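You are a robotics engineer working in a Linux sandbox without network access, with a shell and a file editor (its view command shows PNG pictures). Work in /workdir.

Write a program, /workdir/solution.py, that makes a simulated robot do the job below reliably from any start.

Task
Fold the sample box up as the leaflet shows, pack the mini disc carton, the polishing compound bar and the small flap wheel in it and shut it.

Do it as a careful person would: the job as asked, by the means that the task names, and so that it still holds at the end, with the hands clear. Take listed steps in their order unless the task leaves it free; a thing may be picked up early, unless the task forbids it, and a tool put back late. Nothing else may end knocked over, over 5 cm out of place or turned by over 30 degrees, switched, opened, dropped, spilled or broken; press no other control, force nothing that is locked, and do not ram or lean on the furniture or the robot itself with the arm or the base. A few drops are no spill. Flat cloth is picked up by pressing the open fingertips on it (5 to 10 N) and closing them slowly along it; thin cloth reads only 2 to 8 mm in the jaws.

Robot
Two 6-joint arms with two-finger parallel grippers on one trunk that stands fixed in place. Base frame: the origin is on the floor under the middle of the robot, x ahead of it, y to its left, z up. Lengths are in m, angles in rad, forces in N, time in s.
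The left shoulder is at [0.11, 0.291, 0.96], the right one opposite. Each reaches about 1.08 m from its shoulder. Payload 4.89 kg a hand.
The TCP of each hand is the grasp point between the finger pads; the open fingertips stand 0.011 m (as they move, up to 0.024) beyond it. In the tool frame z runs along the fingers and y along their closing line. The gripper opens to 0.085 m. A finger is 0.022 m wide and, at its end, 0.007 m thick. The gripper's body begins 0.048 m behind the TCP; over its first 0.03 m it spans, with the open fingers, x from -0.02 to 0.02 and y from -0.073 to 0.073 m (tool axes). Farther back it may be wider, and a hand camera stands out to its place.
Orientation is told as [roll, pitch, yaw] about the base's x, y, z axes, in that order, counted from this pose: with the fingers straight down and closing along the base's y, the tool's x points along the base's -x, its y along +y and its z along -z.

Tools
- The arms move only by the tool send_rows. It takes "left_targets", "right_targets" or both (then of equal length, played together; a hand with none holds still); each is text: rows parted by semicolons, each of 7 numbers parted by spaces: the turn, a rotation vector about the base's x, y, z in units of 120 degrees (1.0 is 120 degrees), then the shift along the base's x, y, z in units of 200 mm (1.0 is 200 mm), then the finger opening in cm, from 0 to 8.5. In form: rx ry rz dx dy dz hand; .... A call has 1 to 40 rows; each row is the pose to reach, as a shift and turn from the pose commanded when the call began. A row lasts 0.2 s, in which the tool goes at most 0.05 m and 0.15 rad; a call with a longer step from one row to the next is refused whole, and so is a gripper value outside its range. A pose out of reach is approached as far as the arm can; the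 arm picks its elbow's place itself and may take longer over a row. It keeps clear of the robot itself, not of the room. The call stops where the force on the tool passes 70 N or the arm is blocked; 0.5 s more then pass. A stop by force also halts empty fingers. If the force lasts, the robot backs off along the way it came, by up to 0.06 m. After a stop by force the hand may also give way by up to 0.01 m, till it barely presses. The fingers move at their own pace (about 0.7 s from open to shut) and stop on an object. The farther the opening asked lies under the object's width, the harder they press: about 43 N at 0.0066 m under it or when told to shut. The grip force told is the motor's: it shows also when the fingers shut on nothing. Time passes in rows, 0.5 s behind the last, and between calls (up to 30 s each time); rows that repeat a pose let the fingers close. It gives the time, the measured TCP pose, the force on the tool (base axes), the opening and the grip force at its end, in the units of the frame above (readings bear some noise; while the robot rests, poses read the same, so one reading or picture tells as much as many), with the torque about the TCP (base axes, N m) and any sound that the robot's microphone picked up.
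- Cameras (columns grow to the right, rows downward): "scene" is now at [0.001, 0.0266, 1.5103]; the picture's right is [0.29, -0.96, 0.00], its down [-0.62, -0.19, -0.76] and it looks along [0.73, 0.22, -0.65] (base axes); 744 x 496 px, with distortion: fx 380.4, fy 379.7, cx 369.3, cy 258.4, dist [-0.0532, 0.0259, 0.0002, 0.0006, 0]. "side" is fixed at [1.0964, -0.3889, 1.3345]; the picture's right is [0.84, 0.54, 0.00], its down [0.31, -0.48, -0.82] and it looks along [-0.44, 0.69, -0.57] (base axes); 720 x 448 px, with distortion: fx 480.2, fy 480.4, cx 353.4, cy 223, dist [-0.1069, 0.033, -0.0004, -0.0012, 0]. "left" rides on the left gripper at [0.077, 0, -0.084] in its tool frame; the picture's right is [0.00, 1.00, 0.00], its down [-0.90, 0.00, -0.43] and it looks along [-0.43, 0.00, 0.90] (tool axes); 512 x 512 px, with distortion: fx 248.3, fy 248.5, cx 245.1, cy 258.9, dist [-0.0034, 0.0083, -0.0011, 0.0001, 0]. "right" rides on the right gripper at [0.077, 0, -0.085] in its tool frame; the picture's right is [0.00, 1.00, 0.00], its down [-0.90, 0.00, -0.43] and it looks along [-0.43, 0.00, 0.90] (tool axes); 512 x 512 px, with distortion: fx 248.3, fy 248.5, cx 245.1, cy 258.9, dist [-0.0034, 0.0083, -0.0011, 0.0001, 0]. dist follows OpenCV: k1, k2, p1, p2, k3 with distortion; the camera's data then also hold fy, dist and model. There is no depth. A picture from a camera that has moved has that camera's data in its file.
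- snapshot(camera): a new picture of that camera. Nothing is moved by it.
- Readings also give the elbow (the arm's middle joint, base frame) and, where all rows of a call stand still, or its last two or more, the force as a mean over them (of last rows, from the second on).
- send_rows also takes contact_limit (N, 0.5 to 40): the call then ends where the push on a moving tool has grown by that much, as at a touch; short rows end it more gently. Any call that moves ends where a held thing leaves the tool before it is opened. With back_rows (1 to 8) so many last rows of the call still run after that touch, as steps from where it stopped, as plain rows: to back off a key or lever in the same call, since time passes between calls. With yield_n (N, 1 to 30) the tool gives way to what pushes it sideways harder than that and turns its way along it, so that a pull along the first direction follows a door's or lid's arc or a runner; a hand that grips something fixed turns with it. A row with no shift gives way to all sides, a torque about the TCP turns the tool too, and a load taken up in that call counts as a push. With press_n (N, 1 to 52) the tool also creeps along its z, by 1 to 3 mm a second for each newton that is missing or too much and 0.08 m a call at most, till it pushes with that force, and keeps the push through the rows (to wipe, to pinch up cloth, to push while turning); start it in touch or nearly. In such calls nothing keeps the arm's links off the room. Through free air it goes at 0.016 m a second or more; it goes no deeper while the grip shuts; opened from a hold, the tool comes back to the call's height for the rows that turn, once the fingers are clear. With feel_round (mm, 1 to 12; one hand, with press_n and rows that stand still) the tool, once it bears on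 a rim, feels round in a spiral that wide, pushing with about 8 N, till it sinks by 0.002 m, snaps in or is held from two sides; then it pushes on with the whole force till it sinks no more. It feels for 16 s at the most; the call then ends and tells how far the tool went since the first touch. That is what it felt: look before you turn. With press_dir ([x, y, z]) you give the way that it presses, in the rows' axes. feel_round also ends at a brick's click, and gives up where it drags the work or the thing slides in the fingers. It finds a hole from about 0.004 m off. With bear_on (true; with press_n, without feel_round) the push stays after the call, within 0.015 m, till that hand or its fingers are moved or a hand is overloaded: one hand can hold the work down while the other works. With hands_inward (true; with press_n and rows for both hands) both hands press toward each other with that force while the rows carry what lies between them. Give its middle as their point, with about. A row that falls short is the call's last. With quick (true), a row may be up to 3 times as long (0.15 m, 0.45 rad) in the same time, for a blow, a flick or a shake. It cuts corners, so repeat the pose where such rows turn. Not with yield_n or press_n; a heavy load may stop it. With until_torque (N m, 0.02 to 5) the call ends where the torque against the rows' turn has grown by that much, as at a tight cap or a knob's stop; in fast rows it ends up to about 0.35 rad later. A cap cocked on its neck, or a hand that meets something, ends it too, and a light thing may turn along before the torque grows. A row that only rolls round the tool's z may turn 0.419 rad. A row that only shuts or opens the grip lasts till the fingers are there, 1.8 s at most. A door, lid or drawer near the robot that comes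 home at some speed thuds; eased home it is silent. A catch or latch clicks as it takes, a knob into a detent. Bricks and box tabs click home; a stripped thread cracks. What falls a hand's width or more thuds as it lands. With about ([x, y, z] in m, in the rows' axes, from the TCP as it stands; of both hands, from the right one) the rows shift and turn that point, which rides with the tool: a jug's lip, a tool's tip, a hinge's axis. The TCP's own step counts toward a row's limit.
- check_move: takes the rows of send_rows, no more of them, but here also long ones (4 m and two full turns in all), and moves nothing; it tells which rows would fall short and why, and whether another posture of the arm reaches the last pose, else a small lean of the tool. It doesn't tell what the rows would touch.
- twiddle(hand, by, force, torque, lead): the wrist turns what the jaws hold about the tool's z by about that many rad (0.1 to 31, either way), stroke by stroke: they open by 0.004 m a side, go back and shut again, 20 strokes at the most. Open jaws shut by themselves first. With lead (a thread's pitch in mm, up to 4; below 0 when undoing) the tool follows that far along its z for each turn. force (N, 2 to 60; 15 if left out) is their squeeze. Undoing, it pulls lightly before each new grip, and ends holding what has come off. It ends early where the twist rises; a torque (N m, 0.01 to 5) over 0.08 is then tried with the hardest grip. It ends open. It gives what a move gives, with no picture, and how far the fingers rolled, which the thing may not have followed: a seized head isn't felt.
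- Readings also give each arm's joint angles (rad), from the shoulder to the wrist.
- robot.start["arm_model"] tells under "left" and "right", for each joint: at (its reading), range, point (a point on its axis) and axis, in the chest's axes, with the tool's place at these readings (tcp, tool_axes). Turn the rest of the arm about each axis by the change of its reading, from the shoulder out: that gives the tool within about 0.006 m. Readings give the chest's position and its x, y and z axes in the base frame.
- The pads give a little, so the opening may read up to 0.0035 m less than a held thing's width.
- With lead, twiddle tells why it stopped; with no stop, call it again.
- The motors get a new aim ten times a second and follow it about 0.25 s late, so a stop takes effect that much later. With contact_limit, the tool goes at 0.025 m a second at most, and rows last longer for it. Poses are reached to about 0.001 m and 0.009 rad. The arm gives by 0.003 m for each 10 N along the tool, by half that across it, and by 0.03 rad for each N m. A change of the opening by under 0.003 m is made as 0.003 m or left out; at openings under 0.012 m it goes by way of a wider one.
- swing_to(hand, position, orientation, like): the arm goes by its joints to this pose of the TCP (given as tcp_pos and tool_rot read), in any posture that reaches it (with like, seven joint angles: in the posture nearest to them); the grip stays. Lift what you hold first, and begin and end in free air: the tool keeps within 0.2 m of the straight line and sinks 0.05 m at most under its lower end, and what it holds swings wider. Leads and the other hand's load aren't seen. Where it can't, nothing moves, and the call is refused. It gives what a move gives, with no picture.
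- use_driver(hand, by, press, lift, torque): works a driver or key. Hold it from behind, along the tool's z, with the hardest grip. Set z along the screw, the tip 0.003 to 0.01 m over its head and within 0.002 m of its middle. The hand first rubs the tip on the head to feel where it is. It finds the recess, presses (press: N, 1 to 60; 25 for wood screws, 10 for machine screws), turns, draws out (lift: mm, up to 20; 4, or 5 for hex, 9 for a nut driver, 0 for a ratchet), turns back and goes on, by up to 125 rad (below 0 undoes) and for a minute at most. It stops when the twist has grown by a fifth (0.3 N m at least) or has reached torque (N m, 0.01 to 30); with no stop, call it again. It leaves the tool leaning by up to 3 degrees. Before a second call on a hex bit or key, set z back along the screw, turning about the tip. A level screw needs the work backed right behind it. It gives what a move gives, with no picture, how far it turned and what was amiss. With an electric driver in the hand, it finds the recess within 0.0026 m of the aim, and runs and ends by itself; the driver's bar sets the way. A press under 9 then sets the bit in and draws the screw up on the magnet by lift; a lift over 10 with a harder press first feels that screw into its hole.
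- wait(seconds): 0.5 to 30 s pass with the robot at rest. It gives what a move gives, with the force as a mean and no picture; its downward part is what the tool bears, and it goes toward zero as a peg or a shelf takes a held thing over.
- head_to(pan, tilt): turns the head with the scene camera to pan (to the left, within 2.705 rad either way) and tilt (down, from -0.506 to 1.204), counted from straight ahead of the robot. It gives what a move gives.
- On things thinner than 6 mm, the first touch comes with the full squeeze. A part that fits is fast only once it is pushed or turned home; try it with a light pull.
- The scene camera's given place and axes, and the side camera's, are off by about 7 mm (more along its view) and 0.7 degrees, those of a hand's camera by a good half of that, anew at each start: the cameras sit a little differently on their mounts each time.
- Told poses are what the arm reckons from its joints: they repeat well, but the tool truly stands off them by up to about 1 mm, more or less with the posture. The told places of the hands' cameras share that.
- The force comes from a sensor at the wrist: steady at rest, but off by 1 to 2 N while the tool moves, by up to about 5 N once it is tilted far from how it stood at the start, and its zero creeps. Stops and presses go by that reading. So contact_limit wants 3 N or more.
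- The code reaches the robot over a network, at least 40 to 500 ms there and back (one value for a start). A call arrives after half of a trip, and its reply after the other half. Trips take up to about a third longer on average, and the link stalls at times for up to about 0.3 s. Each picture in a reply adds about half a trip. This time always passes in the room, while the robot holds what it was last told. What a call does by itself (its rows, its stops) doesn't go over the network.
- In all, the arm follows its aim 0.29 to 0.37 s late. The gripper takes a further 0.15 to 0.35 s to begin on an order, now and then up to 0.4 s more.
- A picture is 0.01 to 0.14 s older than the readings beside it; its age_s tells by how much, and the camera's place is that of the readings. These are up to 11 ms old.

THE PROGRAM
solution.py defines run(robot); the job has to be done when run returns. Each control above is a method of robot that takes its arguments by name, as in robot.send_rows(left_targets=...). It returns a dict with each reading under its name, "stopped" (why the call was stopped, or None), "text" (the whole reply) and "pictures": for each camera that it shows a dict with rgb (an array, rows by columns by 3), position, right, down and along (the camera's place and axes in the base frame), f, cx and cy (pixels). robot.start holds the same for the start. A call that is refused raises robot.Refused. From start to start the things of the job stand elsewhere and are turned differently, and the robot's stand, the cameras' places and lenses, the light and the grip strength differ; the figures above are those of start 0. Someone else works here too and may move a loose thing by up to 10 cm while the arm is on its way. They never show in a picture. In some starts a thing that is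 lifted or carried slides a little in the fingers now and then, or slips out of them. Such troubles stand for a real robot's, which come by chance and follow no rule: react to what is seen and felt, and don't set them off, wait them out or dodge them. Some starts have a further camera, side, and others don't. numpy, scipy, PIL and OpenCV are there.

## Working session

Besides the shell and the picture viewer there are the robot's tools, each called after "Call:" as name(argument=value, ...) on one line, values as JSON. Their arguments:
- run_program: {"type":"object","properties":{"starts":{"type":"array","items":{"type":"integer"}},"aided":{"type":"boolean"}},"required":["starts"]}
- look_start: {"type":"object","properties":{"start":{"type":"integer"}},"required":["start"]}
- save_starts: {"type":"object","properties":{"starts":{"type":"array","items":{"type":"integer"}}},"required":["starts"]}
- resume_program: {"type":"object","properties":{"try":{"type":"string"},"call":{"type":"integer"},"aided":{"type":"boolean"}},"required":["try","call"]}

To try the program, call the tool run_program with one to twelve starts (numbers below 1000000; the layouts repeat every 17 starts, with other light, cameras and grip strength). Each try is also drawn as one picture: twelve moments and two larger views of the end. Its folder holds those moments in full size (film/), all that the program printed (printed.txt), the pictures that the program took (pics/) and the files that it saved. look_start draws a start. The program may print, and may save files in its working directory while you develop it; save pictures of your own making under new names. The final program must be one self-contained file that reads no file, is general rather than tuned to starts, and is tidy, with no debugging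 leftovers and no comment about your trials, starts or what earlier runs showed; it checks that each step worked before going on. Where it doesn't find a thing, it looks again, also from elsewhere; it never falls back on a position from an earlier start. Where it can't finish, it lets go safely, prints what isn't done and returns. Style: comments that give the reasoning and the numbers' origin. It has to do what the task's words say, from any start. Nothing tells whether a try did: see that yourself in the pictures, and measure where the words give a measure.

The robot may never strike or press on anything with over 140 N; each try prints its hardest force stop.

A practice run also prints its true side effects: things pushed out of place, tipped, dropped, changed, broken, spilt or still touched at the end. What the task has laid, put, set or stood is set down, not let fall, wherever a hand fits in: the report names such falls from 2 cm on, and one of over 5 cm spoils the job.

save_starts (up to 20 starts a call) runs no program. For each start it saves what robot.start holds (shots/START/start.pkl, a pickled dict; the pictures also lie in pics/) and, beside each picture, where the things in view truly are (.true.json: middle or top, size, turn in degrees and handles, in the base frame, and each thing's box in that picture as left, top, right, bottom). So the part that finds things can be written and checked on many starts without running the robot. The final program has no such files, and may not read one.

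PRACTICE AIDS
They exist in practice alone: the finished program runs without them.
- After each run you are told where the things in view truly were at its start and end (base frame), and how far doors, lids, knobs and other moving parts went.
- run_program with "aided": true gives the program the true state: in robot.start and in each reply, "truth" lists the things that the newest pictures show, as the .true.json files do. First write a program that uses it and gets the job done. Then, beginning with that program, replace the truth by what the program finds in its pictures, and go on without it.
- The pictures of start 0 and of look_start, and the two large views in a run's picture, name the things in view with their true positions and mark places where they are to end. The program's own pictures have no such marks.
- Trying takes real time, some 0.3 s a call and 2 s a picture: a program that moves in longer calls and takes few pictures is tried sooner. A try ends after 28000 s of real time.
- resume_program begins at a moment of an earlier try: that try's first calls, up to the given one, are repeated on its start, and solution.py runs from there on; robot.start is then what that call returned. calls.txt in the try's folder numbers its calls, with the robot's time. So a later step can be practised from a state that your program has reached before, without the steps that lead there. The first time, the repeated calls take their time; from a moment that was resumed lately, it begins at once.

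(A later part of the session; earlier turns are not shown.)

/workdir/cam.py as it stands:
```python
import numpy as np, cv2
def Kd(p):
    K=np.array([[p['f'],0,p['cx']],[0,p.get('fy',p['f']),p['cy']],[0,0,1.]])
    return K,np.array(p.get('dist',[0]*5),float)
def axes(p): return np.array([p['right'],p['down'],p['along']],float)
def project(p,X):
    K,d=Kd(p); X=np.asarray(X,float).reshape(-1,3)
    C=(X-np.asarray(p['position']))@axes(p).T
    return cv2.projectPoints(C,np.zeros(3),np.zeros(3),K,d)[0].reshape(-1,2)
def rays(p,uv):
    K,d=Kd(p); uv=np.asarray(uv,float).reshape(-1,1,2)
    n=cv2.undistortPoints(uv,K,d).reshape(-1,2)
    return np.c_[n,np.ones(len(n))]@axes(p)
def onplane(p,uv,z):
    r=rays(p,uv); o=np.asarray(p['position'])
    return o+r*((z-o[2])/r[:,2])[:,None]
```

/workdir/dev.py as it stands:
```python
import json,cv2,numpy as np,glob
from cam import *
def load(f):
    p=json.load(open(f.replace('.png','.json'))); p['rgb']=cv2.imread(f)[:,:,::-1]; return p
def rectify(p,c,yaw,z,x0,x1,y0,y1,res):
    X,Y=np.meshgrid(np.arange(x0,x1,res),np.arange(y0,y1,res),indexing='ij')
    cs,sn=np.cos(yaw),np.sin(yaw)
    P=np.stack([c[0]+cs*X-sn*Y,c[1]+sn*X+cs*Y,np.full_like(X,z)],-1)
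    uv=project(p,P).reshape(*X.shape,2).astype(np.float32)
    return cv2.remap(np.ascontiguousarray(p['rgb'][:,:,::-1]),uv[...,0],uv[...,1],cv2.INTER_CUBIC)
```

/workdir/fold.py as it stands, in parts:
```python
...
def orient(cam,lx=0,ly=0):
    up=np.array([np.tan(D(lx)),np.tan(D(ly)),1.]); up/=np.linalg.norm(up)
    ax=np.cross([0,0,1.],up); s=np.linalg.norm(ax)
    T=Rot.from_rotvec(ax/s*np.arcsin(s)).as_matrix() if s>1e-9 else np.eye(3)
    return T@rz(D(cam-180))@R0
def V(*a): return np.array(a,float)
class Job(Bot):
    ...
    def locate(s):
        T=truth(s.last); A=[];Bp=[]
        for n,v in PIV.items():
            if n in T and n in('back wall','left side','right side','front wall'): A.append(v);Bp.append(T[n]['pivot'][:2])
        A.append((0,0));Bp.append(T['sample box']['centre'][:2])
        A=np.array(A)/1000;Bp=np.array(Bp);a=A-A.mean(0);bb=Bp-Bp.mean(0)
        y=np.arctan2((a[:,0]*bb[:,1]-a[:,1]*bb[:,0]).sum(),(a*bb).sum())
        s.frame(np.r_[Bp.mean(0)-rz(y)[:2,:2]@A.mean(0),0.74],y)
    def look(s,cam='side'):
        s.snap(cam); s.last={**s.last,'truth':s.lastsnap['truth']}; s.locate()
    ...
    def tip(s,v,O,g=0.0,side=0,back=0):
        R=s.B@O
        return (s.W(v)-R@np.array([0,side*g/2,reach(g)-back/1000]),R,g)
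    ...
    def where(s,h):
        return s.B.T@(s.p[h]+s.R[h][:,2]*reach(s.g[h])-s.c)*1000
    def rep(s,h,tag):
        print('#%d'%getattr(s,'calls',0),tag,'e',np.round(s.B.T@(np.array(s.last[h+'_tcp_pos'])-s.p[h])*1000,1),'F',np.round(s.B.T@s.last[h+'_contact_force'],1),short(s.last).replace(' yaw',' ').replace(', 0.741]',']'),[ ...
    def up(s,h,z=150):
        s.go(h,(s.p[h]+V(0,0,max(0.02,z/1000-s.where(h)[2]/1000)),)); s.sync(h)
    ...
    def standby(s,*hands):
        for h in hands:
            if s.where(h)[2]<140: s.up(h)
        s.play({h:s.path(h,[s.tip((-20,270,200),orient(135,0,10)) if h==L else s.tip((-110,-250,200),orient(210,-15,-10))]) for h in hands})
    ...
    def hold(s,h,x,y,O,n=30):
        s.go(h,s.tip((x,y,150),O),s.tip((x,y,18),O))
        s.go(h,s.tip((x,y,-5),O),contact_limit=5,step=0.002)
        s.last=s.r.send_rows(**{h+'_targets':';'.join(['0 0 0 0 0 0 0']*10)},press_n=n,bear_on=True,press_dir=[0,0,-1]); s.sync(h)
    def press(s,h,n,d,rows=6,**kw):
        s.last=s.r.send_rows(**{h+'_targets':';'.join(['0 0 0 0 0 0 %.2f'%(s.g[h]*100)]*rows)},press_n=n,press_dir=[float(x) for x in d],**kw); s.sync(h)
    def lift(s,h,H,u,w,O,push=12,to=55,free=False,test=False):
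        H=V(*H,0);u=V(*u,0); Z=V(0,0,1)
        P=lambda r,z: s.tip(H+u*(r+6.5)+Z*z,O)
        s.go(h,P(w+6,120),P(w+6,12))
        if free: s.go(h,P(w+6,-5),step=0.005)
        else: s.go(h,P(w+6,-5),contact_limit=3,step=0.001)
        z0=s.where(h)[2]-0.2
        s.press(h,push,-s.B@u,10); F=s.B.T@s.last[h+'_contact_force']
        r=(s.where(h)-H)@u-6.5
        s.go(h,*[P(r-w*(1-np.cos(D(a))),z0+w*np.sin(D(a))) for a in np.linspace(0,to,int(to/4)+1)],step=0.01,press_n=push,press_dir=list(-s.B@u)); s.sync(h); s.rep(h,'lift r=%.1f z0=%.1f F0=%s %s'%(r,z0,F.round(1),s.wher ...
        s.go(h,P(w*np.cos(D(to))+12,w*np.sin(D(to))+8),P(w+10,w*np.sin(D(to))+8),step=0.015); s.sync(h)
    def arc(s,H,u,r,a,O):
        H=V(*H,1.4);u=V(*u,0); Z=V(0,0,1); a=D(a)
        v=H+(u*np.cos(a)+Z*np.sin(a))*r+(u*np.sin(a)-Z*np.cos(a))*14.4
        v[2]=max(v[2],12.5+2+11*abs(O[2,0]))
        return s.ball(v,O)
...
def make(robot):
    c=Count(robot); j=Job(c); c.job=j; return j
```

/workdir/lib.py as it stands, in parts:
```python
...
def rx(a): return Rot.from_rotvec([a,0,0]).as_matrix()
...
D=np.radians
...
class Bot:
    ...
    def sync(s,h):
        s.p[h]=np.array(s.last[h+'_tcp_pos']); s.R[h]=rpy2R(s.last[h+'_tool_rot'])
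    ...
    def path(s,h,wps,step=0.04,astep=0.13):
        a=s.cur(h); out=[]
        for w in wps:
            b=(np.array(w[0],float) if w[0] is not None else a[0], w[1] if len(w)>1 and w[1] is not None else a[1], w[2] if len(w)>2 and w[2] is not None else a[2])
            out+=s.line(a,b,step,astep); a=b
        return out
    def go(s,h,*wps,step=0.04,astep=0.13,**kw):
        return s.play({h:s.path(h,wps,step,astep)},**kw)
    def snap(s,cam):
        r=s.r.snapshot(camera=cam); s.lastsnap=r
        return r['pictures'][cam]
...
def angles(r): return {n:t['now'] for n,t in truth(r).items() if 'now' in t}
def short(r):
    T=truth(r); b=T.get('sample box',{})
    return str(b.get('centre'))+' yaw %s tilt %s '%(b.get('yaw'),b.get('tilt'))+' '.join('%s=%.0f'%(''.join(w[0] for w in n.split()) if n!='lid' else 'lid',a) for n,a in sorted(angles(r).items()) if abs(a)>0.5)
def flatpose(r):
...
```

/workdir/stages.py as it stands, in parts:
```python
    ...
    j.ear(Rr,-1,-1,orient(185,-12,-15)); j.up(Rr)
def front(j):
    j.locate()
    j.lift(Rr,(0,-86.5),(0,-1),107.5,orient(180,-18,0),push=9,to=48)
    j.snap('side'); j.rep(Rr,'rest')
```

```bash
cd /workdir; python3 - <<'E'
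s=open('fold.py').read()
a=s.index("    def lift(");b=s.index("    def arc(")
s=s[:a]+'''    def lift(s,h,H,u,w,O,push=16,to=50,free=False,shrink=2,n=5):
        H=V(*H,0);u=V(*u,0); Z=V(0,0,1)
        P=lambda r,z: s.tip(H+u*(r+6.5)+Z*z,O)
        s.go(h,P(w+6,120),P(w+6,12))
        if free: s.go(h,P(w+6,-5),step=0.005)
        else: s.go(h,P(w+6,-5),contact_limit=4,step=0.001)
        z0=s.where(h)[2]
        s.press(h,push,-s.B@u,10); F=s.B.T@s.last[h+'_contact_force']
        r=(s.where(h)-H)@u-6.5
        s.go(h,*[P(r-w+(w-shrink*a/to)*np.cos(D(a)),z0+(w-3-shrink*a/to)*np.sin(D(a))) for a in np.linspace(0,to,n+1)[1:]],step=0.045); s.rep(h,'lift r=%.1f z0=%.1f F0=%s'%(r,z0,F.round(1)))
        s.go(h,P(w*np.cos(D(to))+14,w*np.sin(D(to))+2),P(w+12,w*np.sin(D(to))+2),step=0.025); s.sync(h)
'''+s[b:]
open('fold.py','w').write(s)
E
cat > solution.py <<'E'
import sys; sys.path.insert(0,'/workdir')
from stages import *
def run(robot):
    j=make(robot); j.look()
    j.lift(Rr,(10,-86.5),(0,-1),107.5,orient(180,-18,0),push=13,to=42,shrink=10,n=5); j.rep(Rr,'rest')
    j.standby(Rr); j.standby(L); j.look()
    j.hold(Rr,-30,-5,orient(185,-22,-15),35); j.locate()
    j.lift(L,(91.5,5),(1,0),51.5,orient(90,0,0)); j.rep(L,'rest')
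    j.standby(L); j.up(Rr); j.look()
    j.hold(Rr,-12,205,orient(180,-33,-18),35); j.locate()
    j.lift(L,(87,215),(1,0),42,orient(90,0,0),push=18); j.rep(L,'rest'); j.up(L); j.locate()
    j.lift(L,(-10,300.5),(0,1),42.5,orient(180,0,0),push=18); j.rep(L,'rest'); j.up(L)
    j.snap('side')
E
```

```text
(no output)
```

Call:
resume_program(try="014_start13", call=15, aided=true)

```text
start 13: the program ran to its end; ended at 119 s after 39 calls; force stops 0; side effects: sample box lid is still touched; picture: runs/018_start13/film.png
truly, at the start (base frame, m): sample box middle [0.73, -0.069, 0.741], turned -3.0 degrees; mini disc carton middle [0.683, -0.404, 0.75], turned 58.0 degrees; sample box inside top [0.73, -0.067, 0.743], turned -3.0 degrees; polishing compound bar middle [0.845, -0.463, 0.75], turned -105.0 degrees; small flap wheel middle [0.89, -0.325, 0.75], turned -159.0 degrees; sample box left back ear middle [0.619, 0.048, 0.741], turned to 0.0 degrees (shut 90.0, open 0.0); sample box left lid wing middle [0.635, 0.159, 0.741], turned to 0.0 degrees (shut 90.0, open 0.0); sample box back wall middle [0.736, 0.043, 0.741], turned to -0.0 degrees (shut 90.0, open 0.0); sample box lid middle [0.741, 0.15, 0.741], turned to 0.0 degrees (shut 90.0, open 0.0); sample box left side middle [0.613, -0.063, 0.741], turned to 0.0 degrees (shut 90.0, open 0.0); sample box right back ear middle [0.853, 0.037, 0.741], turned to 0.0 degrees (shut 90.0, open 0.0); sample box lid flap middle [0.747, 0.252, 0.741], turned to 0.0 degrees (shut 90.0, open 0.0); sample box right lid wing middle [0.848, 0.148, 0.741], turned to 0.0 degrees (shut 90.0, open 0.0); sample box left front ear middle [0.608, -0.176, 0.741], turned to -0.0 degrees (shut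 90.0, open 0.0); sample box right side middle [0.847, -0.075, 0.741], turned to 0.0 degrees (shut 90.0, open 0.0); sample box front wall middle [0.725, -0.181, 0.741], turned to -0.0 degrees (shut 90.0, open 0.0)
truly, at the end (base frame, m): sample box middle [0.691, 0.115, 0.742], turned -2.0 degrees; mini disc carton middle [0.683, -0.404, 0.75], turned 58.0 degrees; sample box inside top [0.691, 0.116, 0.743], turned -2.0 degrees; polishing compound bar middle [0.845, -0.463, 0.75], turned -105.0 degrees; small flap wheel middle [0.89, -0.325, 0.75], turned -159.0 degrees; sample box lid middle [0.698, 0.334, 0.741], turned to 0.1 degrees (shut 90.0, open 0.0); sample box left lid wing middle [0.592, 0.341, 0.742], turned to 0.4 degrees (shut 90.0, open 0.0); sample box back wall middle [0.694, 0.227, 0.741], turned to -0.1 degrees (shut 90.0, open 0.0); sample box lid flap middle [0.702, 0.434, 0.75], turned to 22.8 degrees (shut 90.0, open 0.0); sample box left back ear middle [0.578, 0.23, 0.742], turned to 0.1 degrees (shut 90.0, open 0.0); sample box right lid wing middle [0.804, 0.333, 0.749], turned to 22.0 degrees (shut 90.0, open 0.0); sample box right back ear middle [0.809, 0.222, 0.751], turned to 0.1 degrees (shut 90.0, open 0.0); sample box left side middle [0.573, 0.119, 0.742], turned to 0.1 degrees (shut 90.0, open 0.0); sample box right side middle [0.806, 0.111, 0.751], turned to 22.4 degrees (shut 90.0, open 0.0); sample box front wall middle [0.687, 0.002, 0.742], turned to 0.0 degrees (shut 90.0, open 0.0); sample box left front ear middle [0.57, 0.006, 0.742], turned to 0.1 degrees (shut 90.0, open 0.0)
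truly, parts that move: sample box left back ear turns from 90 (shut) to 0 (open) degrees: 0 at the start, 0 to 0.1 on the way, 0.1 at the end; sample box left lid wing turns from 90 (shut) to 0 (open) degrees: 0 at the start, 0 to 0.4 on the way, 0.4 at the end; sample box back wall turns from 90 (shut) to 0 (open) degrees: -0 at the start, -0.1 to 0.1 on the way, -0.1 at the end; sample box lid turns from 90 (shut) to 0 (open) degrees: 0 at the start, -0.1 to 0.1 on the way, 0.1 at the end; sample box left side turns from 90 (shut) to 0 (open) degrees: 0 at the start, 0 to 0.1 on the way, 0.1 at the end; sample box right back ear turns from 90 (shut) to 0 (open) degrees: 0 at the start, 0 to 0.1 on the way, 0.1 at the end; sample box lid flap turns from 90 (shut) to 0 (open) degrees: 0 at the start, 0 to 53.1 on the way, 22.8 at the end; sample box right lid wing turns from 90 (shut) to 0 (open) degrees: 0 at the start, 0 to 51.4 on the way, 22 at the end
#5 lift r=105.3 z0=3.3 F0=[ -0.2 -12.6   2.5] e [-0.   4.  -0.5] F [ 0.2 -0.9 -0.1] [0.691, 0.113]  -2.0 tilt 0 wt=11 
#6 rest e [0. 0. 0.] F [ 0.3 -0.3 -0.2] [0.691, 0.113]  -2.0 tilt 0 wt=11 
#18 lift r=48.6 z0=-0.1 F0=[16.8 -1.6 -0.2] e [-0.3  0.4  4. ] F [12.3  1.5  8.4] [0.691, 0.114]  -2.0 tilt 0 rs=53 wt=11 
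#19 rest e [0. 0. 0.] F [-0.6 -0.2  0.1] [0.691, 0.114]  -2.0 tilt 0 rs=22 wt=11 
#30 lift r=40.3 z0=-0.1 F0=[16.1 -0.5  0.6] e [-0.1  0.4  4.6] F [13.7  2.4  9.5] [0.69, 0.115, 0.742]  -2.0 tilt 0 rlw=51 rs=22 
#31 rest e [0. 0. 0.] F [-0.3 -0.4  0.1] [0.69, 0.115, 0.742]  -2.0 tilt 0 rlw=22 rs=22 
#36 lift r=40.5 z0=-0.2 F0=[-0.2 18.2  1.3] e [ 0.4 -0.2  4.5] F [-2.3 13.4 11.6] [0.69, 0.115, 0.742]  -2.0 tilt 0 lf=53 rlw=22 rs=22 
#37 rest e [0. 0. 0.] F [ 0.  -0.6  0.2] [0.691, 0.115, 0.742]  -2.0 tilt 0 lf=23 rlw=22 rs=22
```

```bash
cd /workdir; head -3 runs/017_start13/calls.txt; tail -9 runs/017_start13/calls.txt; python3 - <<'E'
s=open('stages.py').read()
a=s.index("def front")
s=s[:a]+'''def front(j,lean=-18):
    j.locate(); O=orient(180,lean,0); h=Rr
    j.lift(h,(0,-141),(0,-1),53,O,push=15,to=45); j.rep(h,'rest')
    B=lambda y,z,g=50: j.tip((0,y-g/2,z),O,g/1000)      # y: inner face of the finger nearer the box
    j.go(h,B(-215,40),B(-215,40),B(-215,40),B(-215,7))
    j.go(h,*[B(-86.5-100*np.cos(D(e))-12.5,100*np.sin(D(e))-15) for e in(14,22,30,38,46,54,62)],step=0.015); j.rep(h,'e62')
    j.go(h,B(-120,76),step=0.01); j.rep(h,'-120')
    j.go(h,B(-92,76),step=0.01); j.rep(h,'-92')
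    j.go(h,B(-72,76),step=0.01); j.rep(h,'-72'); j.snap('side')
    j.go(h,B(-55,70),step=0.01); j.rep(h,'-55')
    j.go(h,B(-52,56),step=0.005); j.rep(h,'z56'); j.snap('side')
    j.go(h,B(-52,42,44),step=0.005); j.rep(h,'z42')
    j.go(h,B(-61,30,30),step=0.005); j.rep(h,'z30'); j.snap('side')
    j.go(h,B(-73,20,16),step=0.005); j.rep(h,'z20')
    j.go(h,B(-75,12,16),step=0.005)
    j.go(h,B(-83.2,10,0),B(-83.2,10,0),B(-83.2,10,0),B(-83.2,10,0),step=0.005); j.rep(h,'shut'); print(j.last['right_grip_width'])
    j.go(h,B(-68.2,12,30),B(-68.2,12,30),B(-68.2,12,30)); j.up(h); j.rep(h,'up'); j.snap('side')
'''
open('stages.py','w').write(s)
E
cat > solution.py <<'E'
import sys; sys.path.insert(0,'/workdir')
from stages import *
def run(robot):
    j=make(robot); j.look(); front(j)
E
```

```text
1 0.1 s snapshot
2 2.8 s send_rows
3 5.5 s send_rows
85 249.5 s send_rows
86 250.9 s send_rows
87 252.1 s send_rows
88 254.3 s send_rows
89 257.4 s send_rows
90 260.2 s send_rows
91 263.6 s send_rows
92 265.4 s send_rows
93 265.6 s snapshot
```

Call:
resume_program(try="017_start13", call=87, aided=true)

```text
start 13: the program ran to its end; ended at 285 s after 24 calls; force stops 0; side effects: sample box is still touched; picture: runs/019_start13/film.png
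truly, at the start (base frame, m): sample box middle [0.73, -0.069, 0.741], turned -3.0 degrees; mini disc carton middle [0.683, -0.404, 0.75], turned 58.0 degrees; sample box inside top [0.73, -0.067, 0.743], turned -3.0 degrees; polishing compound bar middle [0.845, -0.463, 0.75], turned -105.0 degrees; small flap wheel middle [0.89, -0.325, 0.75], turned -159.0 degrees; sample box left back ear middle [0.619, 0.048, 0.741], turned to 0.0 degrees (shut 90.0, open 0.0); sample box left lid wing middle [0.635, 0.159, 0.741], turned to 0.0 degrees (shut 90.0, open 0.0); sample box back wall middle [0.736, 0.043, 0.741], turned to -0.0 degrees (shut 90.0, open 0.0); sample box lid middle [0.741, 0.15, 0.741], turned to 0.0 degrees (shut 90.0, open 0.0); sample box left side middle [0.613, -0.063, 0.741], turned to 0.0 degrees (shut 90.0, open 0.0); sample box right back ear middle [0.853, 0.037, 0.741], turned to 0.0 degrees (shut 90.0, open 0.0); sample box lid flap middle [0.747, 0.252, 0.741], turned to 0.0 degrees (shut 90.0, open 0.0); sample box right lid wing middle [0.848, 0.148, 0.741], turned to 0.0 degrees (shut 90.0, open 0.0); sample box left front ear middle [0.608, -0.176, 0.741], turned to -0.0 degrees (shut 90.0, open 0.0); sample box right side middle [0.847, -0.075, 0.741], turned to 0.0 degrees (shut 90.0, open 0.0); sample box front wall middle [0.725, -0.181, 0.741], turned to -0.0 degrees (shut 90.0, open 0.0)
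truly, at the end (base frame, m): sample box middle [0.694, 0.115, 0.741], turned -1.0 degrees; mini disc carton middle [0.683, -0.404, 0.75], turned 58.0 degrees; sample box inside top [0.694, 0.117, 0.743], turned -1.0 degrees; polishing compound bar middle [0.845, -0.463, 0.75], turned -105.0 degrees; small flap wheel middle [0.89, -0.325, 0.75], turned -159.0 degrees; sample box back wall middle [0.696, 0.227, 0.741], turned to 0.3 degrees (shut 90.0, open 0.0); sample box right back ear middle [0.768, 0.196, 0.774], turned to 90.7 degrees (shut 90.0, open 0.0); sample box left back ear middle [0.623, 0.2, 0.775], turned to 89.4 degrees (shut 90.0, open 0.0); sample box right side middle [0.793, 0.113, 0.766], turned to 72.1 degrees (shut 90.0, open 0.0); sample box left side middle [0.594, 0.117, 0.766], turned to 71.5 degrees (shut 90.0, open 0.0); sample box left front ear middle [0.62, 0.033, 0.775], turned to 89.5 degrees (shut 90.0, open 0.0); sample box lid middle [0.698, 0.334, 0.742], turned to -0.3 degrees (shut 90.0, open 0.0); sample box right front ear middle [0.763, 0.03, 0.775], turned to 88.8 degrees (shut 90.0, open 0.0); sample box front wall middle [0.691, 0.003, 0.741], turned to -0.0 degrees (shut 90.0, open 0.0); sample box wall top middle [0.691, -0.026, 0.742], turned to 3.9 degrees (shut 90.0, open 0.0); sample box inner wall middle [0.69, -0.054, 0.748], turned to 9.6 degrees (shut 90.0, open 0.0)
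truly, parts that move: sample box left back ear turns from 90 (shut) to 0 (open) degrees: 0 at the start, 0 to 151 on the way, 89.4 at the end; sample box left lid wing turns from 90 (shut) to 0 (open) degrees: 0 at the start, 0 to 0.3 on the way, 0.3 at the end; sample box back wall turns from 90 (shut) to 0 (open) degrees: -0 at the start, -0 to 0.3 on the way, 0.3 at the end; sample box lid turns from 90 (shut) to 0 (open) degrees: 0 at the start, -0.3 to 0 on the way, -0.3 at the end; sample box left side turns from 90 (shut) to 0 (open) degrees: 0 at the start, -0.1 to 129.5 on the way, 71.5 at the end; sample box right back ear turns from 90 (shut) to 0 (open) degrees: 0 at the start, -0.1 to 153.3 on the way, 90.7 at the end; sample box lid flap turns from 90 (shut) to 0 (open) degrees: 0 at the start, 0 to 0.3 on the way, 0.3 at the end; sample box right lid wing turns from 90 (shut) to 0 (open) degrees: 0 at the start, 0 to 0.3 on the way, 0.2 at the end
#5 lift r=49.8 z0=3.4 F0=[ -0.3 -15.    4.1] e [0.  0.1 2.2] F [  2.  -13.6   7.9] [0.693, 0.115]  -1.0 tilt 0 iw=29 lbe=89 lfe=90 ls=72 rbe=91 rfe=89 rs=72 wt=18 
#6 rest e [0. 0. 0.] F [ 0.5 -0.1  0.8] [0.693, 0.115]  -1.0 tilt 0 iw=9 lbe=89 lfe=90 ls=72 rbe=91 rfe=89 rs=72 wt=4 
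#8 e62 e [-0.4 -0.5  0.6] F [ 0.6 -1.   0.6] [0.693, 0.115]  -1.0 tilt 0 iw=10 lbe=89 lfe=90 ls=72 rbe=91 rfe=89 rs=72 wt=4 
#9 -120 e [ 0.2 -0.4  0.6] F [ 0.2 -1.3  0.5] [0.694, 0.115]  -1.0 tilt 0 iw=10 lbe=89 lfe=90 ls=72 rbe=91 rfe=89 rs=72 wt=4 
#10 -92 e [ 0.1 -0.7  0.7] F [ 0.5 -1.3  0.9] [0.694, 0.115]  -1.0 tilt 0 iw=10 lbe=89 lfe=90 ls=72 rbe=91 rfe=89 rs=72 wt=4 
#11 -72 e [ 0.5 -1.1  0.4] F [ 0.2 -1.3  0.6] [0.694, 0.115]  -1.0 tilt 0 iw=10 lbe=89 lfe=90 ls=72 rbe=91 rfe=89 rs=72 wt=4 
#13 -55 e [ 0.5 -0.6  0.5] F [ 0.5 -0.7  0.7] [0.694, 0.115]  -1.0 tilt 0 iw=10 lbe=89 lfe=90 ls=72 rbe=91 rfe=89 rs=72 wt=4 
#14 z56 e [ 0.1 -0.4  0.1] F [ 0.4 -0.7  1. ] [0.694, 0.115]  -1.0 tilt 0 iw=10 lbe=89 lfe=90 ls=72 rbe=91 rfe=89 rs=72 wt=4 
#16 z42 e [ 0.6 -0.7 -0. ] F [ 0.5 -0.7  1. ] [0.694, 0.115]  -1.0 tilt 0 iw=10 lbe=89 lfe=90 ls=72 rbe=91 rfe=89 rs=72 wt=4 
#17 z30 e [-0.1 -0.9  0.7] F [ 0.3 -0.8  1.1] [0.694, 0.115]  -1.0 tilt 0 iw=10 lbe=89 lfe=90 ls=72 rbe=91 rfe=89 rs=72 wt=4 
#19 z20 e [ 0.2 -1.   0.5] F [ 0.3 -0.3  0.9] [0.694, 0.115]  -1.0 tilt 0 iw=10 lbe=89 lfe=90 ls=72 rbe=91 rfe=89 rs=72 wt=4 
#21 shut e [-0.1 -0.5 -0.1] F [ 0.2 -0.8  1.2] [0.694, 0.115]  -1.0 tilt 0 iw=10 lbe=89 lfe=90 ls=72 rbe=91 rfe=89 rs=72 wt=4 
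0.0
#23 up e [0. 0. 0.] F [ 0.4 -0.5  0. ] [0.694, 0.115]  -1.0 tilt 0 iw=10 lbe=89 lfe=90 ls=72 rbe=91 rfe=89 rs=72 wt=4
```

```bash
cd /workdir; python3 - <<'E'
s=open('stages.py').read()
s=s.replace("push=15,to=45)","push=15,to=60,n=6)")
s=s.replace("B(-215,40),B(-215,7))","B(-215,40),B(-215,5))")
s=s.replace("j.go(h,*[B(-86.5-100*np.cos(D(e))-12.5,100*np.sin(D(e))-15) for e in(14,22,30,38,46,54,62)],step=0.015); j.rep(h,'e62')",
"j.go(h,B(-198,5),step=0.01); j.rep(h,'in')\n    j.go(h,*[B(-86.5-99*np.cos(D(e))-12.5,99*np.sin(D(e))-15) for e in(14,22,30,38,46,54,62)],step=0.015); j.rep(h,'e62')")
open('stages.py','w').write(s)
s=open('lib.py').read()
s=s.replace("for n,a in sorted(angles(r).items()) if abs(a)>0.5)","for n,a in sorted(angles(r).items()) if abs(a)>1.5 and not any(k in n for k in HIDE))").replace("PIV={","HIDE=[]\nPIV={")
open('lib.py','w').write(s)
E
cat > solution.py <<'E'
import sys; sys.path.insert(0,'/workdir')
from stages import *
HIDE.append('back ear')
def run(robot):
    j=make(robot); j.look(); front(j)
E
```

```text
(no output)
```

Call:
resume_program(try="017_start13", call=87, aided=true)

```text
start 13: the program ran to its end; ended at 289 s after 25 calls; force stops 0; side effects: sample box is still touched; picture: runs/020_start13/film.png
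truly, at the start (base frame, m): sample box middle [0.73, -0.069, 0.741], turned -3.0 degrees; mini disc carton middle [0.683, -0.404, 0.75], turned 58.0 degrees; sample box inside top [0.73, -0.067, 0.743], turned -3.0 degrees; polishing compound bar middle [0.845, -0.463, 0.75], turned -105.0 degrees; small flap wheel middle [0.89, -0.325, 0.75], turned -159.0 degrees; sample box left back ear middle [0.619, 0.048, 0.741], turned to 0.0 degrees (shut 90.0, open 0.0); sample box left lid wing middle [0.635, 0.159, 0.741], turned to 0.0 degrees (shut 90.0, open 0.0); sample box back wall middle [0.736, 0.043, 0.741], turned to -0.0 degrees (shut 90.0, open 0.0); sample box lid middle [0.741, 0.15, 0.741], turned to 0.0 degrees (shut 90.0, open 0.0); sample box left side middle [0.613, -0.063, 0.741], turned to 0.0 degrees (shut 90.0, open 0.0); sample box right back ear middle [0.853, 0.037, 0.741], turned to 0.0 degrees (shut 90.0, open 0.0); sample box lid flap middle [0.747, 0.252, 0.741], turned to 0.0 degrees (shut 90.0, open 0.0); sample box right lid wing middle [0.848, 0.148, 0.741], turned to 0.0 degrees (shut 90.0, open 0.0); sample box left front ear middle [0.608, -0.176, 0.741], turned to -0.0 degrees (shut 90.0, open 0.0); sample box right side middle [0.847, -0.075, 0.741], turned to 0.0 degrees (shut 90.0, open 0.0); sample box front wall middle [0.725, -0.181, 0.741], turned to -0.0 degrees (shut 90.0, open 0.0)
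truly, at the end (base frame, m): sample box middle [0.694, 0.115, 0.741], turned -1.0 degrees; mini disc carton middle [0.683, -0.404, 0.75], turned 58.0 degrees; sample box inside top [0.694, 0.116, 0.743], turned -1.0 degrees; polishing compound bar middle [0.845, -0.463, 0.75], turned -105.0 degrees; small flap wheel middle [0.89, -0.325, 0.75], turned -159.0 degrees; sample box back wall middle [0.696, 0.227, 0.742], turned to 0.3 degrees (shut 90.0, open 0.0); sample box right back ear middle [0.764, 0.196, 0.772], turned to 90.7 degrees (shut 90.0, open 0.0); sample box left back ear middle [0.626, 0.2, 0.773], turned to 89.4 degrees (shut 90.0, open 0.0); sample box inner wall middle [0.691, -0.004, 0.811], turned to 42.5 degrees (shut 90.0, open 0.0); sample box right side middle [0.79, 0.113, 0.767], turned to 77.7 degrees (shut 90.0, open 0.0); sample box left side middle [0.596, 0.117, 0.766], turned to 76.9 degrees (shut 90.0, open 0.0); sample box wall top middle [0.691, -0.007, 0.783], turned to 8.1 degrees (shut 90.0, open 0.0); sample box front wall middle [0.691, 0.011, 0.761], turned to 49.4 degrees (shut 90.0, open 0.0); sample box left front ear middle [0.623, 0.033, 0.773], turned to 89.5 degrees (shut 90.0, open 0.0); sample box right front ear middle [0.76, 0.03, 0.773], turned to 88.9 degrees (shut 90.0, open 0.0); sample box lid middle [0.698, 0.334, 0.742], turned to -0.3 degrees (shut 90.0, open 0.0)
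truly, parts that move: sample box left back ear turns from 90 (shut) to 0 (open) degrees: 0 at the start, 0 to 89.4 on the way, 89.4 at the end; sample box left lid wing turns from 90 (shut) to 0 (open) degrees: 0 at the start, 0 to 0.3 on the way, 0.3 at the end; sample box back wall turns from 90 (shut) to 0 (open) degrees: -0 at the start, -0 to 0.3 on the way, 0.3 at the end; sample box lid turns from 90 (shut) to 0 (open) degrees: 0 at the start, -0.3 to 0 on the way, -0.3 at the end; sample box left side turns from 90 (shut) to 0 (open) degrees: 0 at the start, 0 to 77.5 on the way, 76.9 at the end; sample box right back ear turns from 90 (shut) to 0 (open) degrees: 0 at the start, 0 to 90.8 on the way, 90.7 at the end; sample box lid flap turns from 90 (shut) to 0 (open) degrees: 0 at the start, 0 to 0 on the way, 0 at the end; sample box right lid wing turns from 90 (shut) to 0 (open) degrees: 0 at the start, 0 to 0.2 on the way, 0.2 at the end
#5 lift r=50.0 z0=3.4 F0=[ -0.  -13.9   4.1] e [0.4 1.5 3.1] F [ 0.8 -9.   9.1] [0.693, 0.115]  -1.0 tilt 0 iw=46 lfe=90 ls=72 rfe=89 rs=72 wt=19 
#6 rest e [0. 0. 0.] F [ 0.8 -0.4  0.6] [0.693, 0.115]  -1.0 tilt 0 iw=19 lfe=90 ls=72 rfe=89 rs=72 wt=5 
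#8 in e [ 0.1 -2.3  1.1] F [ 0.1 -4.9  1.7] [0.693, 0.115]  -1.0 tilt 0 iw=19 lfe=90 ls=72 rfe=89 rs=72 wt=5 
#9 e62 e [-0.7 -0.5  0.4] F [ 0.7 -2.5 -0.5] [0.693, 0.115]  -1.0 tilt 0 fw=36 iw=38 lfe=90 ls=72 rfe=89 rs=72 wt=16 
#10 -120 e [-0.2 -1.1  1.7] F [ 0.8 -3.7  3.2] [0.693, 0.115]  -1.0 tilt 0 fw=46 iw=45 lfe=90 ls=72 rfe=89 rs=72 wt=20 
#11 -92 e [ 0.3 -1.2  2.2] F [ 1.6 -2.7  3.6] [0.693, 0.115]  -1.0 tilt 0 fw=60 iw=52 lfe=90 ls=72 rfe=89 rs=72 wt=21 
#12 -72 e [-0.4 -0.8  1.4] F [ 2.  -2.5  4.1] [0.694, 0.115]  -1.0 tilt 0 fw=75 iw=49 lfe=90 ls=72 rfe=89 rs=72 wt=20 
#14 -55 e [ 0.1 -0.6  2.3] F [ 1.8 -1.7  4.7] [0.694, 0.115]  -1.0 tilt 0 fw=87 iw=49 lfe=96 ls=72 rfe=95 rs=72 wt=19 
#15 z56 e [-0.   0.5  2.3] F [ 1.6 -0.4  6.3] [0.694, 0.115]  -1.0 tilt 0 fw=87 iw=52 lfe=96 ls=72 rfe=95 rs=73 wt=19 
#17 z42 e [0.4 0.3 3.7] F [ 2.4 -0.7  6.5] [0.694, 0.115]  -1.0 tilt 0 fw=86 iw=53 lfe=95 ls=72 rfe=94 rs=73 wt=19 
#18 z30 e [0.8 2.3 9.2] F [ 4.2  3.  17.4] [0.694, 0.115]  -1.0 tilt 0 fw=88 iw=60 lfe=97 ls=73 rfe=96 rs=73 wt=14 
STOPPED stopped in row 3 (right hand): the held thing left the tool; the commanded pose is now the measured one
#20 z20 e [0. 0. 0.] F [-3.6  1.7  8.4] [0.694, 0.115]  -1.0 tilt 0 fw=84 iw=66 lfe=93 ls=74 rfe=92 rs=74 wt=15 
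STOPPED stopped in row 4 (right hand): the held thing left the tool; the commanded pose is now the measured one
#22 shut e [3.6 0.8 5.4] F [ 8.6  4.  14.2] [0.694, 0.115]  -1.0 tilt 0 fw=89 iw=77 lfe=101 ls=77 rfe=100 rs=77 wt=12 
0.072
#24 up e [0. 0. 0.] F [ 0.3 -0.9  0.4] [0.694, 0.115]  -1.0 tilt 0 fw=49 iw=42 lfe=90 ls=77 rfe=89 rs=78 wt=8
```

```bash
cd /workdir; ls runs/020_start13/pics | grep png; cat > crop.py <<'E'
import sys,glob
from dev import *
def crop(f,c,r=0.13,size=400):
    p=load(f); u=project(p,[c])[0]; d=np.linalg.norm(np.array(c)-p['position']); k=p['f']*r/d
    M=np.array([[size/2/k,0,size/2-u[0]*size/2/k],[0,size/2/k,size/2-u[1]*size/2/k]])
    return cv2.warpAffine(np.ascontiguousarray(p['rgb'][:,:,::-1]),M,(size,size),flags=cv2.INTER_CUBIC)
if __name__=='__main__':
    c=[float(x) for x in sys.argv[1].split(',')]
    ims=[crop(f,c[:3],c[3] if len(c)>3 else 0.13) for f in sys.argv[2:]]
    while len(ims)%3 and len(ims)>4: ims.append(ims[0]*0)
    n=3 if len(ims)>4 else len(ims)
    cv2.imwrite('v/a.png',np.vstack([np.hstack(ims[i:i+n]) for i in range(0,len(ims),n)]))
E
python3 crop.py 0.69,0.03,0.80 $(ls runs/020_start13/pics/*side.png | tail -4)
```

```text
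120_side.png
133_side.png
136_side.png
139_side.png
146_side.png
```

View /workdir/v/a.png

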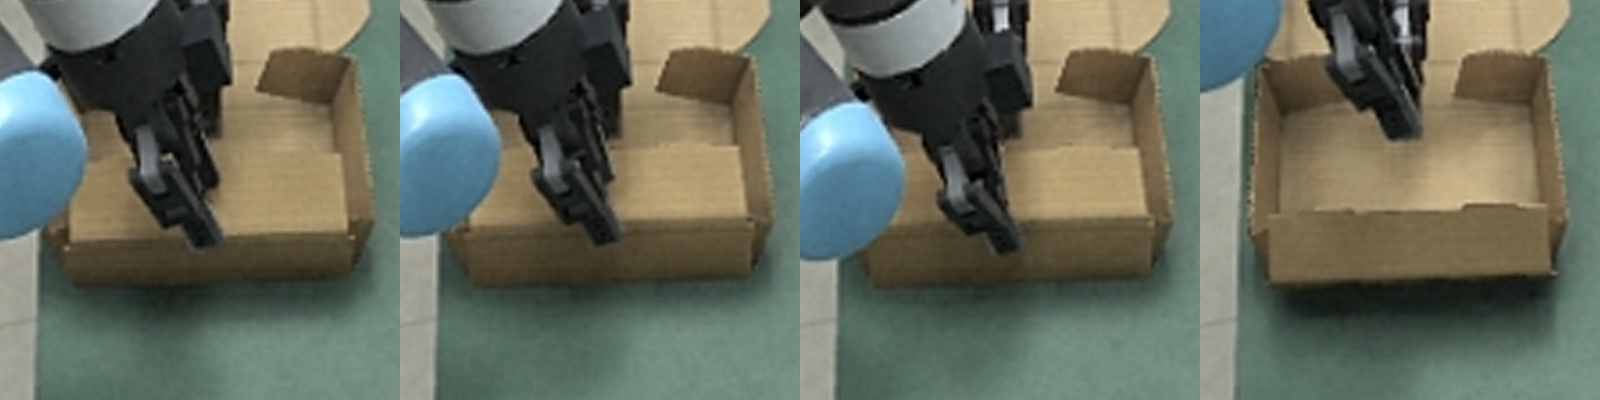

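```bash
cd /workdir
python3 - <<'E'
s=open('stages.py').read()
a=s.index("def front")
s=s[:a]+'''def front(j,lean=-18):
    j.locate(); O=orient(180,lean,0); h=Rr
    j.lift(h,(0,-141),(0,-1),53,O,push=15,to=60,n=6)
    B=lambda y,z: j.tip((0,y,z),O)
    j.go(h,B(-215,40),B(-215,5),B(-198,5),step=0.015)
    j.go(h,*[B(-86.5-99*np.cos(D(e))-12.5,99*np.sin(D(e))-15) for e in(14,22,30,38,46,54,62)],B(-120,76),B(-92,76),B(-70,76),step=0.015); j.rep(h,'-70')
    j.go(h,B(-52,70),step=0.01); j.rep(h,'-52')
    j.go(h,B(-45,56),step=0.005); j.rep(h,'z56')
    j.go(h,B(-44,46),step=0.005); j.rep(h,'z46')
    j.go(h,B(-46,36),step=0.005); j.rep(h,'z36'); j.snap('side')
    j.last=j.r.wait(seconds=8); j.rep(h,'dwell')
    j.go(h,B(-45,56),B(-55,75),B(-90,100),B(-130,115),B(-160,130),step=0.015); j.rep(h,'rest')
def tuck(j,lean=-18):
    h=Rr; O0=orient(180,lean,0)
    def A(y,z,t,g):     # inner edge of the outer finger's tip
        return j.tip((0,y+g/2*np.cos(D(t)),z+g/2*np.sin(D(t))),rx(D(t))@O0,g/1000)
    j.go(h,A(-190,90,50,85),A(-165,55,50,85)); j.go(h,A(-120,28,50,85),step=0.01); j.rep(h,'in'); j.snap('side')
    for k,w in enumerate([(-100,30,50,70),(-88,32,48,60),(-88,35,30,50),(-88,35,15,42),(-88,28,0,33),(-88,18,0,20),(-88,10,0,13)]):
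        j.go(h,A(*w),step=0.006,astep=0.06); j.rep(h,'%s w%.0f'%(w,j.last['right_grip_width']*1000))
        if k in(1,3,4): j.snap('side')
    j.go(h,*[A(-83.2,8,0,0)]*4); j.rep(h,'shut'); print(j.last['right_grip_width'])
    j.go(h,*[A(-98.2,10,0,30)]*4); j.up(h); j.rep(h,'up'); j.snap('side')
'''
open('stages.py','w').write(s)
E
cat > solution.py <<'E'
import sys; sys.path.insert(0,'/workdir')
from stages import *
HIDE.append('back ear')
def run(robot):
    j=make(robot); j.look(); front(j); tuck(j)
E
python3 -c "
from fold import *
print((rx(D(50))@orient(180,-18,0)).round(2))"
```

```text
[[-0.95  0.    0.31]
 [ 0.24  0.64  0.73]
 [-0.2   0.77 -0.61]]
```

Call:
resume_program(try="017_start13", call=87, aided=true)

```text
start 13: the program ran to its end; ended at 309 s after 32 calls; force stops 0; side effects: sample box is still touched; picture: runs/021_start13/film.png
truly, at the start (base frame, m): sample box middle [0.73, -0.069, 0.741], turned -3.0 degrees; mini disc carton middle [0.683, -0.404, 0.75], turned 58.0 degrees; sample box inside top [0.73, -0.067, 0.743], turned -3.0 degrees; polishing compound bar middle [0.845, -0.463, 0.75], turned -105.0 degrees; small flap wheel middle [0.89, -0.325, 0.75], turned -159.0 degrees; sample box left back ear middle [0.619, 0.048, 0.741], turned to 0.0 degrees (shut 90.0, open 0.0); sample box left lid wing middle [0.635, 0.159, 0.741], turned to 0.0 degrees (shut 90.0, open 0.0); sample box back wall middle [0.736, 0.043, 0.741], turned to -0.0 degrees (shut 90.0, open 0.0); sample box lid middle [0.741, 0.15, 0.741], turned to 0.0 degrees (shut 90.0, open 0.0); sample box left side middle [0.613, -0.063, 0.741], turned to 0.0 degrees (shut 90.0, open 0.0); sample box right back ear middle [0.853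, 0.037, 0.741], turned to 0.0 degrees (shut 90.0, open 0.0); sample box lid flap middle [0.747, 0.252, 0.741], turned to 0.0 degrees (shut 90.0, open 0.0); sample box right lid wing middle [0.848, 0.148, 0.741], turned to 0.0 degrees (shut 90.0, open 0.0); sample box left front ear middle [0.608, -0.176, 0.741], turned to -0.0 degrees (shut 90.0, open 0.0); sample box right side middle [0.847, -0.075, 0.741], turned to 0.0 degrees (shut 90.0, open 0.0); sample box front wall middle [0.725, -0.181, 0.741], turned to -0.0 degrees (shut 90.0, open 0.0)
truly, at the end (base frame, m): sample box middle [0.694, 0.116, 0.741], turned -1.0 degrees; mini disc carton middle [0.683, -0.404, 0.75], turned 58.0 degrees; sample box inside top [0.694, 0.117, 0.743], turned -1.0 degrees; polishing compound bar middle [0.845, -0.463, 0.75], turned -105.0 degrees; small flap wheel middle [0.89, -0.325, 0.75], turned -159.0 degrees; sample box back wall middle [0.697, 0.228, 0.742], turned to 0.5 degrees (shut 90.0, open 0.0); sample box inner wall middle [0.691, 0.008, 0.812], turned to 43.7 degrees (shut 90.0, open 0.0); sample box right back ear middle [0.765, 0.197, 0.772], turned to 90.7 degrees (shut 90.0, open 0.0); sample box left back ear middle [0.626, 0.201, 0.773], turned to 89.3 degrees (shut 90.0, open 0.0); sample box wall top middle [0.691, -0.002, 0.786], turned to 17.7 degrees (shut 90.0, open 0.0); sample box front wall middle [0.691, 0.014, 0.762], turned to 54.2 degrees (shut 90.0, open 0.0); sample box left front ear middle [0.623, 0.031, 0.773], turned to 84.0 degrees (shut 90.0, open 0.0); sample box right side middle [0.791, 0.113, 0.767], turned to 78.0 degrees (shut 90.0, open 0.0); sample box left side middle [0.596, 0.118, 0.766], turned to 76.4 degrees (shut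 90.0, open 0.0); sample box right front ear middle [0.76, 0.028, 0.773], turned to 84.5 degrees (shut 90.0, open 0.0); sample box lid middle [0.699, 0.335, 0.742], turned to -0.6 degrees (shut 90.0, open 0.0)
truly, parts that move: sample box left back ear turns from 90 (shut) to 0 (open) degrees: 0 at the start, 0 to 89.4 on the way, 89.3 at the end; sample box left lid wing turns from 90 (shut) to 0 (open) degrees: 0 at the start, 0 to 0.3 on the way, 0.3 at the end; sample box back wall turns from 90 (shut) to 0 (open) degrees: -0 at the start, -0 to 0.6 on the way, 0.5 at the end; sample box lid turns from 90 (shut) to 0 (open) degrees: 0 at the start, -0.6 to 0 on the way, -0.6 at the end; sample box left side turns from 90 (shut) to 0 (open) degrees: 0 at the start, 0 to 81.5 on the way, 76.4 at the end; sample box right back ear turns from 90 (shut) to 0 (open) degrees: 0 at the start, 0 to 90.8 on the way, 90.7 at the end; sample box lid flap turns from 90 (shut) to 0 (open) degrees: 0 at the start, 0 to 0 on the way, 0 at the end; sample box right lid wing turns from 90 (shut) to 0 (open) degrees: 0 at the start, 0 to 0.2 on the way, 0.2 at the end
#5 lift r=49.8 z0=3.4 F0=[ -0.3 -15.    4.1] e [0.1 2.2 3.4] F [ 1.5 -8.6  9.1] [0.693, 0.115]  -1.0 tilt 0 iw=48 lfe=90 ls=72 rfe=89 rs=72 wt=17 
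#8 -70 e [ 1.1 -0.6  1.4] F [ 2.4 -2.1  3.8] [0.693, 0.115]  -1.0 tilt 0 fw=79 iw=54 lfe=90 ls=72 rfe=89 rs=72 wt=18 
#9 -52 e [ 1.  -0.8  2.3] F [ 0.9 -2.8  5. ] [0.693, 0.115]  -1.0 tilt 0 fw=95 iw=52 lfe=107 ls=73 rfe=106 rs=74 wt=16 
#10 z56 e [ 1.  -4.5 12.2] F [ -4.4 -15.8  24.3] [0.694, 0.115]  -1.0 tilt 0 fw=96 iw=52 lfe=112 ls=74 rfe=114 rs=74 wt=20 
#11 z46 e [ 1.2 -4.1 20.1] F [ -6.9 -19.2  37.8] [0.694, 0.115]  -1.0 tilt 0 fw=96 iw=52 lfe=115 ls=75 rfe=116 rs=75 wt=23 
#12 z36 e [ 1.2 -2.  28.2] F [ -8.5 -14.4  52.1] [0.694, 0.115]  -1.0 tilt 0 fw=96 iw=54 lfe=117 ls=76 rfe=118 rs=76 wt=25 
#14 dwell e [ 1.5 -2.4 23.5] F [ -6.5 -14.1  44.3] [0.694, 0.116]  -1.0 tilt 0 fw=94 iw=52 lfe=121 ls=82 rfe=123 rs=82 wt=38 
#15 rest e [ 0.7 -1.   0. ] F [ 0.4 -0.4  0.5] [0.694, 0.116]  -1.0 tilt 0 fw=54 iw=29 lfe=90 ls=77 rfe=89 rs=78 wt=18 
#17 in e [ 1.  -0.9 -0.1] F [ 1.2 -1.2  0.5] [0.694, 0.116]  -1.0 tilt 0 fw=54 iw=29 lfe=90 ls=77 rfe=89 rs=78 wt=18 
#19 (-100, 30, 50, 70) w70 e [ 0.9 -0.9 -0.6] F [ 2.3 -2.9  0.2] [0.694, 0.115]  -1.0 tilt 0 fw=62 iw=28 lfe=90 ls=77 rfe=89 rs=78 wt=18 
#20 (-88, 32, 48, 60) w66 e [ 1.6 -3.3  1. ] F [ 2.5 -8.8  2. ] [0.694, 0.115]  -1.0 tilt 0 fw=76 iw=29 lfe=90 ls=77 rfe=89 rs=78 wt=14 
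#22 (-88, 35, 30, 50) w58 e [ 1.1 -3.8 -2.6] F [ 3.1 -7.8  0.9] [0.694, 0.116, 0.742]  -1.0 tilt 0 fw=72 iw=51 lfe=90 ls=77 rfe=89 rs=78 wt=20 
#23 (-88, 35, 15, 42) w52 e [ 1.4 -2.  -2.4] F [ 3.7 -3.6  1.1] [0.694, 0.116, 0.742]  -1.0 tilt 0 fw=73 iw=66 lfe=90 ls=77 rfe=89 rs=78 wt=20 
#25 (-88, 28, 0, 33) w50 e [ 1.4 -0.4  2.2] F [3.2 0.  3. ] [0.694, 0.116]  -1.0 tilt 0 fw=78 iw=81 lfe=92 ls=78 rfe=89 rs=78 wt=16 
#27 (-88, 18, 0, 20) w51 e [ 1.7  1.9 10.2] F [ 2.5  3.7 18.7] [0.694, 0.116]  -1.0 tilt 0 fw=73 iw=84 lfe=85 ls=79 rfe=89 rs=78 wt=16 
#28 (-88, 10, 0, 13) w50 e [ 1.7 -2.8  9. ] F [-1.5 -8.5 19.5] [0.694, 0.116]  -1.0 tilt 0 fw=65 iw=77 lfe=83 ls=78 rfe=84 rs=78 wt=24 
#29 shut e [ 1.6 -1.7 10.9] F [-1.3 -6.9 21.8] [0.694, 0.116]  -1.0 tilt 0 fw=65 iw=77 lfe=83 ls=78 rfe=84 rs=78 wt=24 
0.0501
STOPPED stopped in row 3 (right hand): the held thing left the tool; the commanded pose is now the measured one
#31 up e [0. 0. 0.] F [ 0.1 -0.4  0.2] [0.694, 0.116]  -1.0 tilt 0 fw=54 iw=44 lfe=84 ls=76 rfe=84 rs=78 wt=18
```

```bash
cd /workdir
cat > solution.py <<'E'
import sys; sys.path.insert(0,'/workdir')
from stages import *
def run(robot):
    j=make(robot); j.look(); h=Rr; O=orient(270,-15,0); H=(-91.5,10); u=(-1,0)
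    j.lift(h,H,u,51.5,O,free=True,push=12)
    p0=j.arc(H,u,59,15,O); j.go(h,p0)
    j.go(h,*[j.arc(H,u,42,a,O) for a in range(30,131,10)],step=0.012); j.rep(h,'130')
    for a in(140,150,160,170):
        j.go(h,j.arc(H,u,42,a,O),step=0.004); j.rep(h,str(a))
    j.snap('side')
    j.last=j.r.wait(seconds=8); j.rep(h,'dwell')
    j.go(h,*[j.arc(H,u,42,a,O) for a in range(160,69,-10)],step=0.015); j.up(h); j.rep(h,'rest')
    j.last=j.r.wait(seconds=30); j.rep(h,'30s')
E
```

```text
(no output)
```

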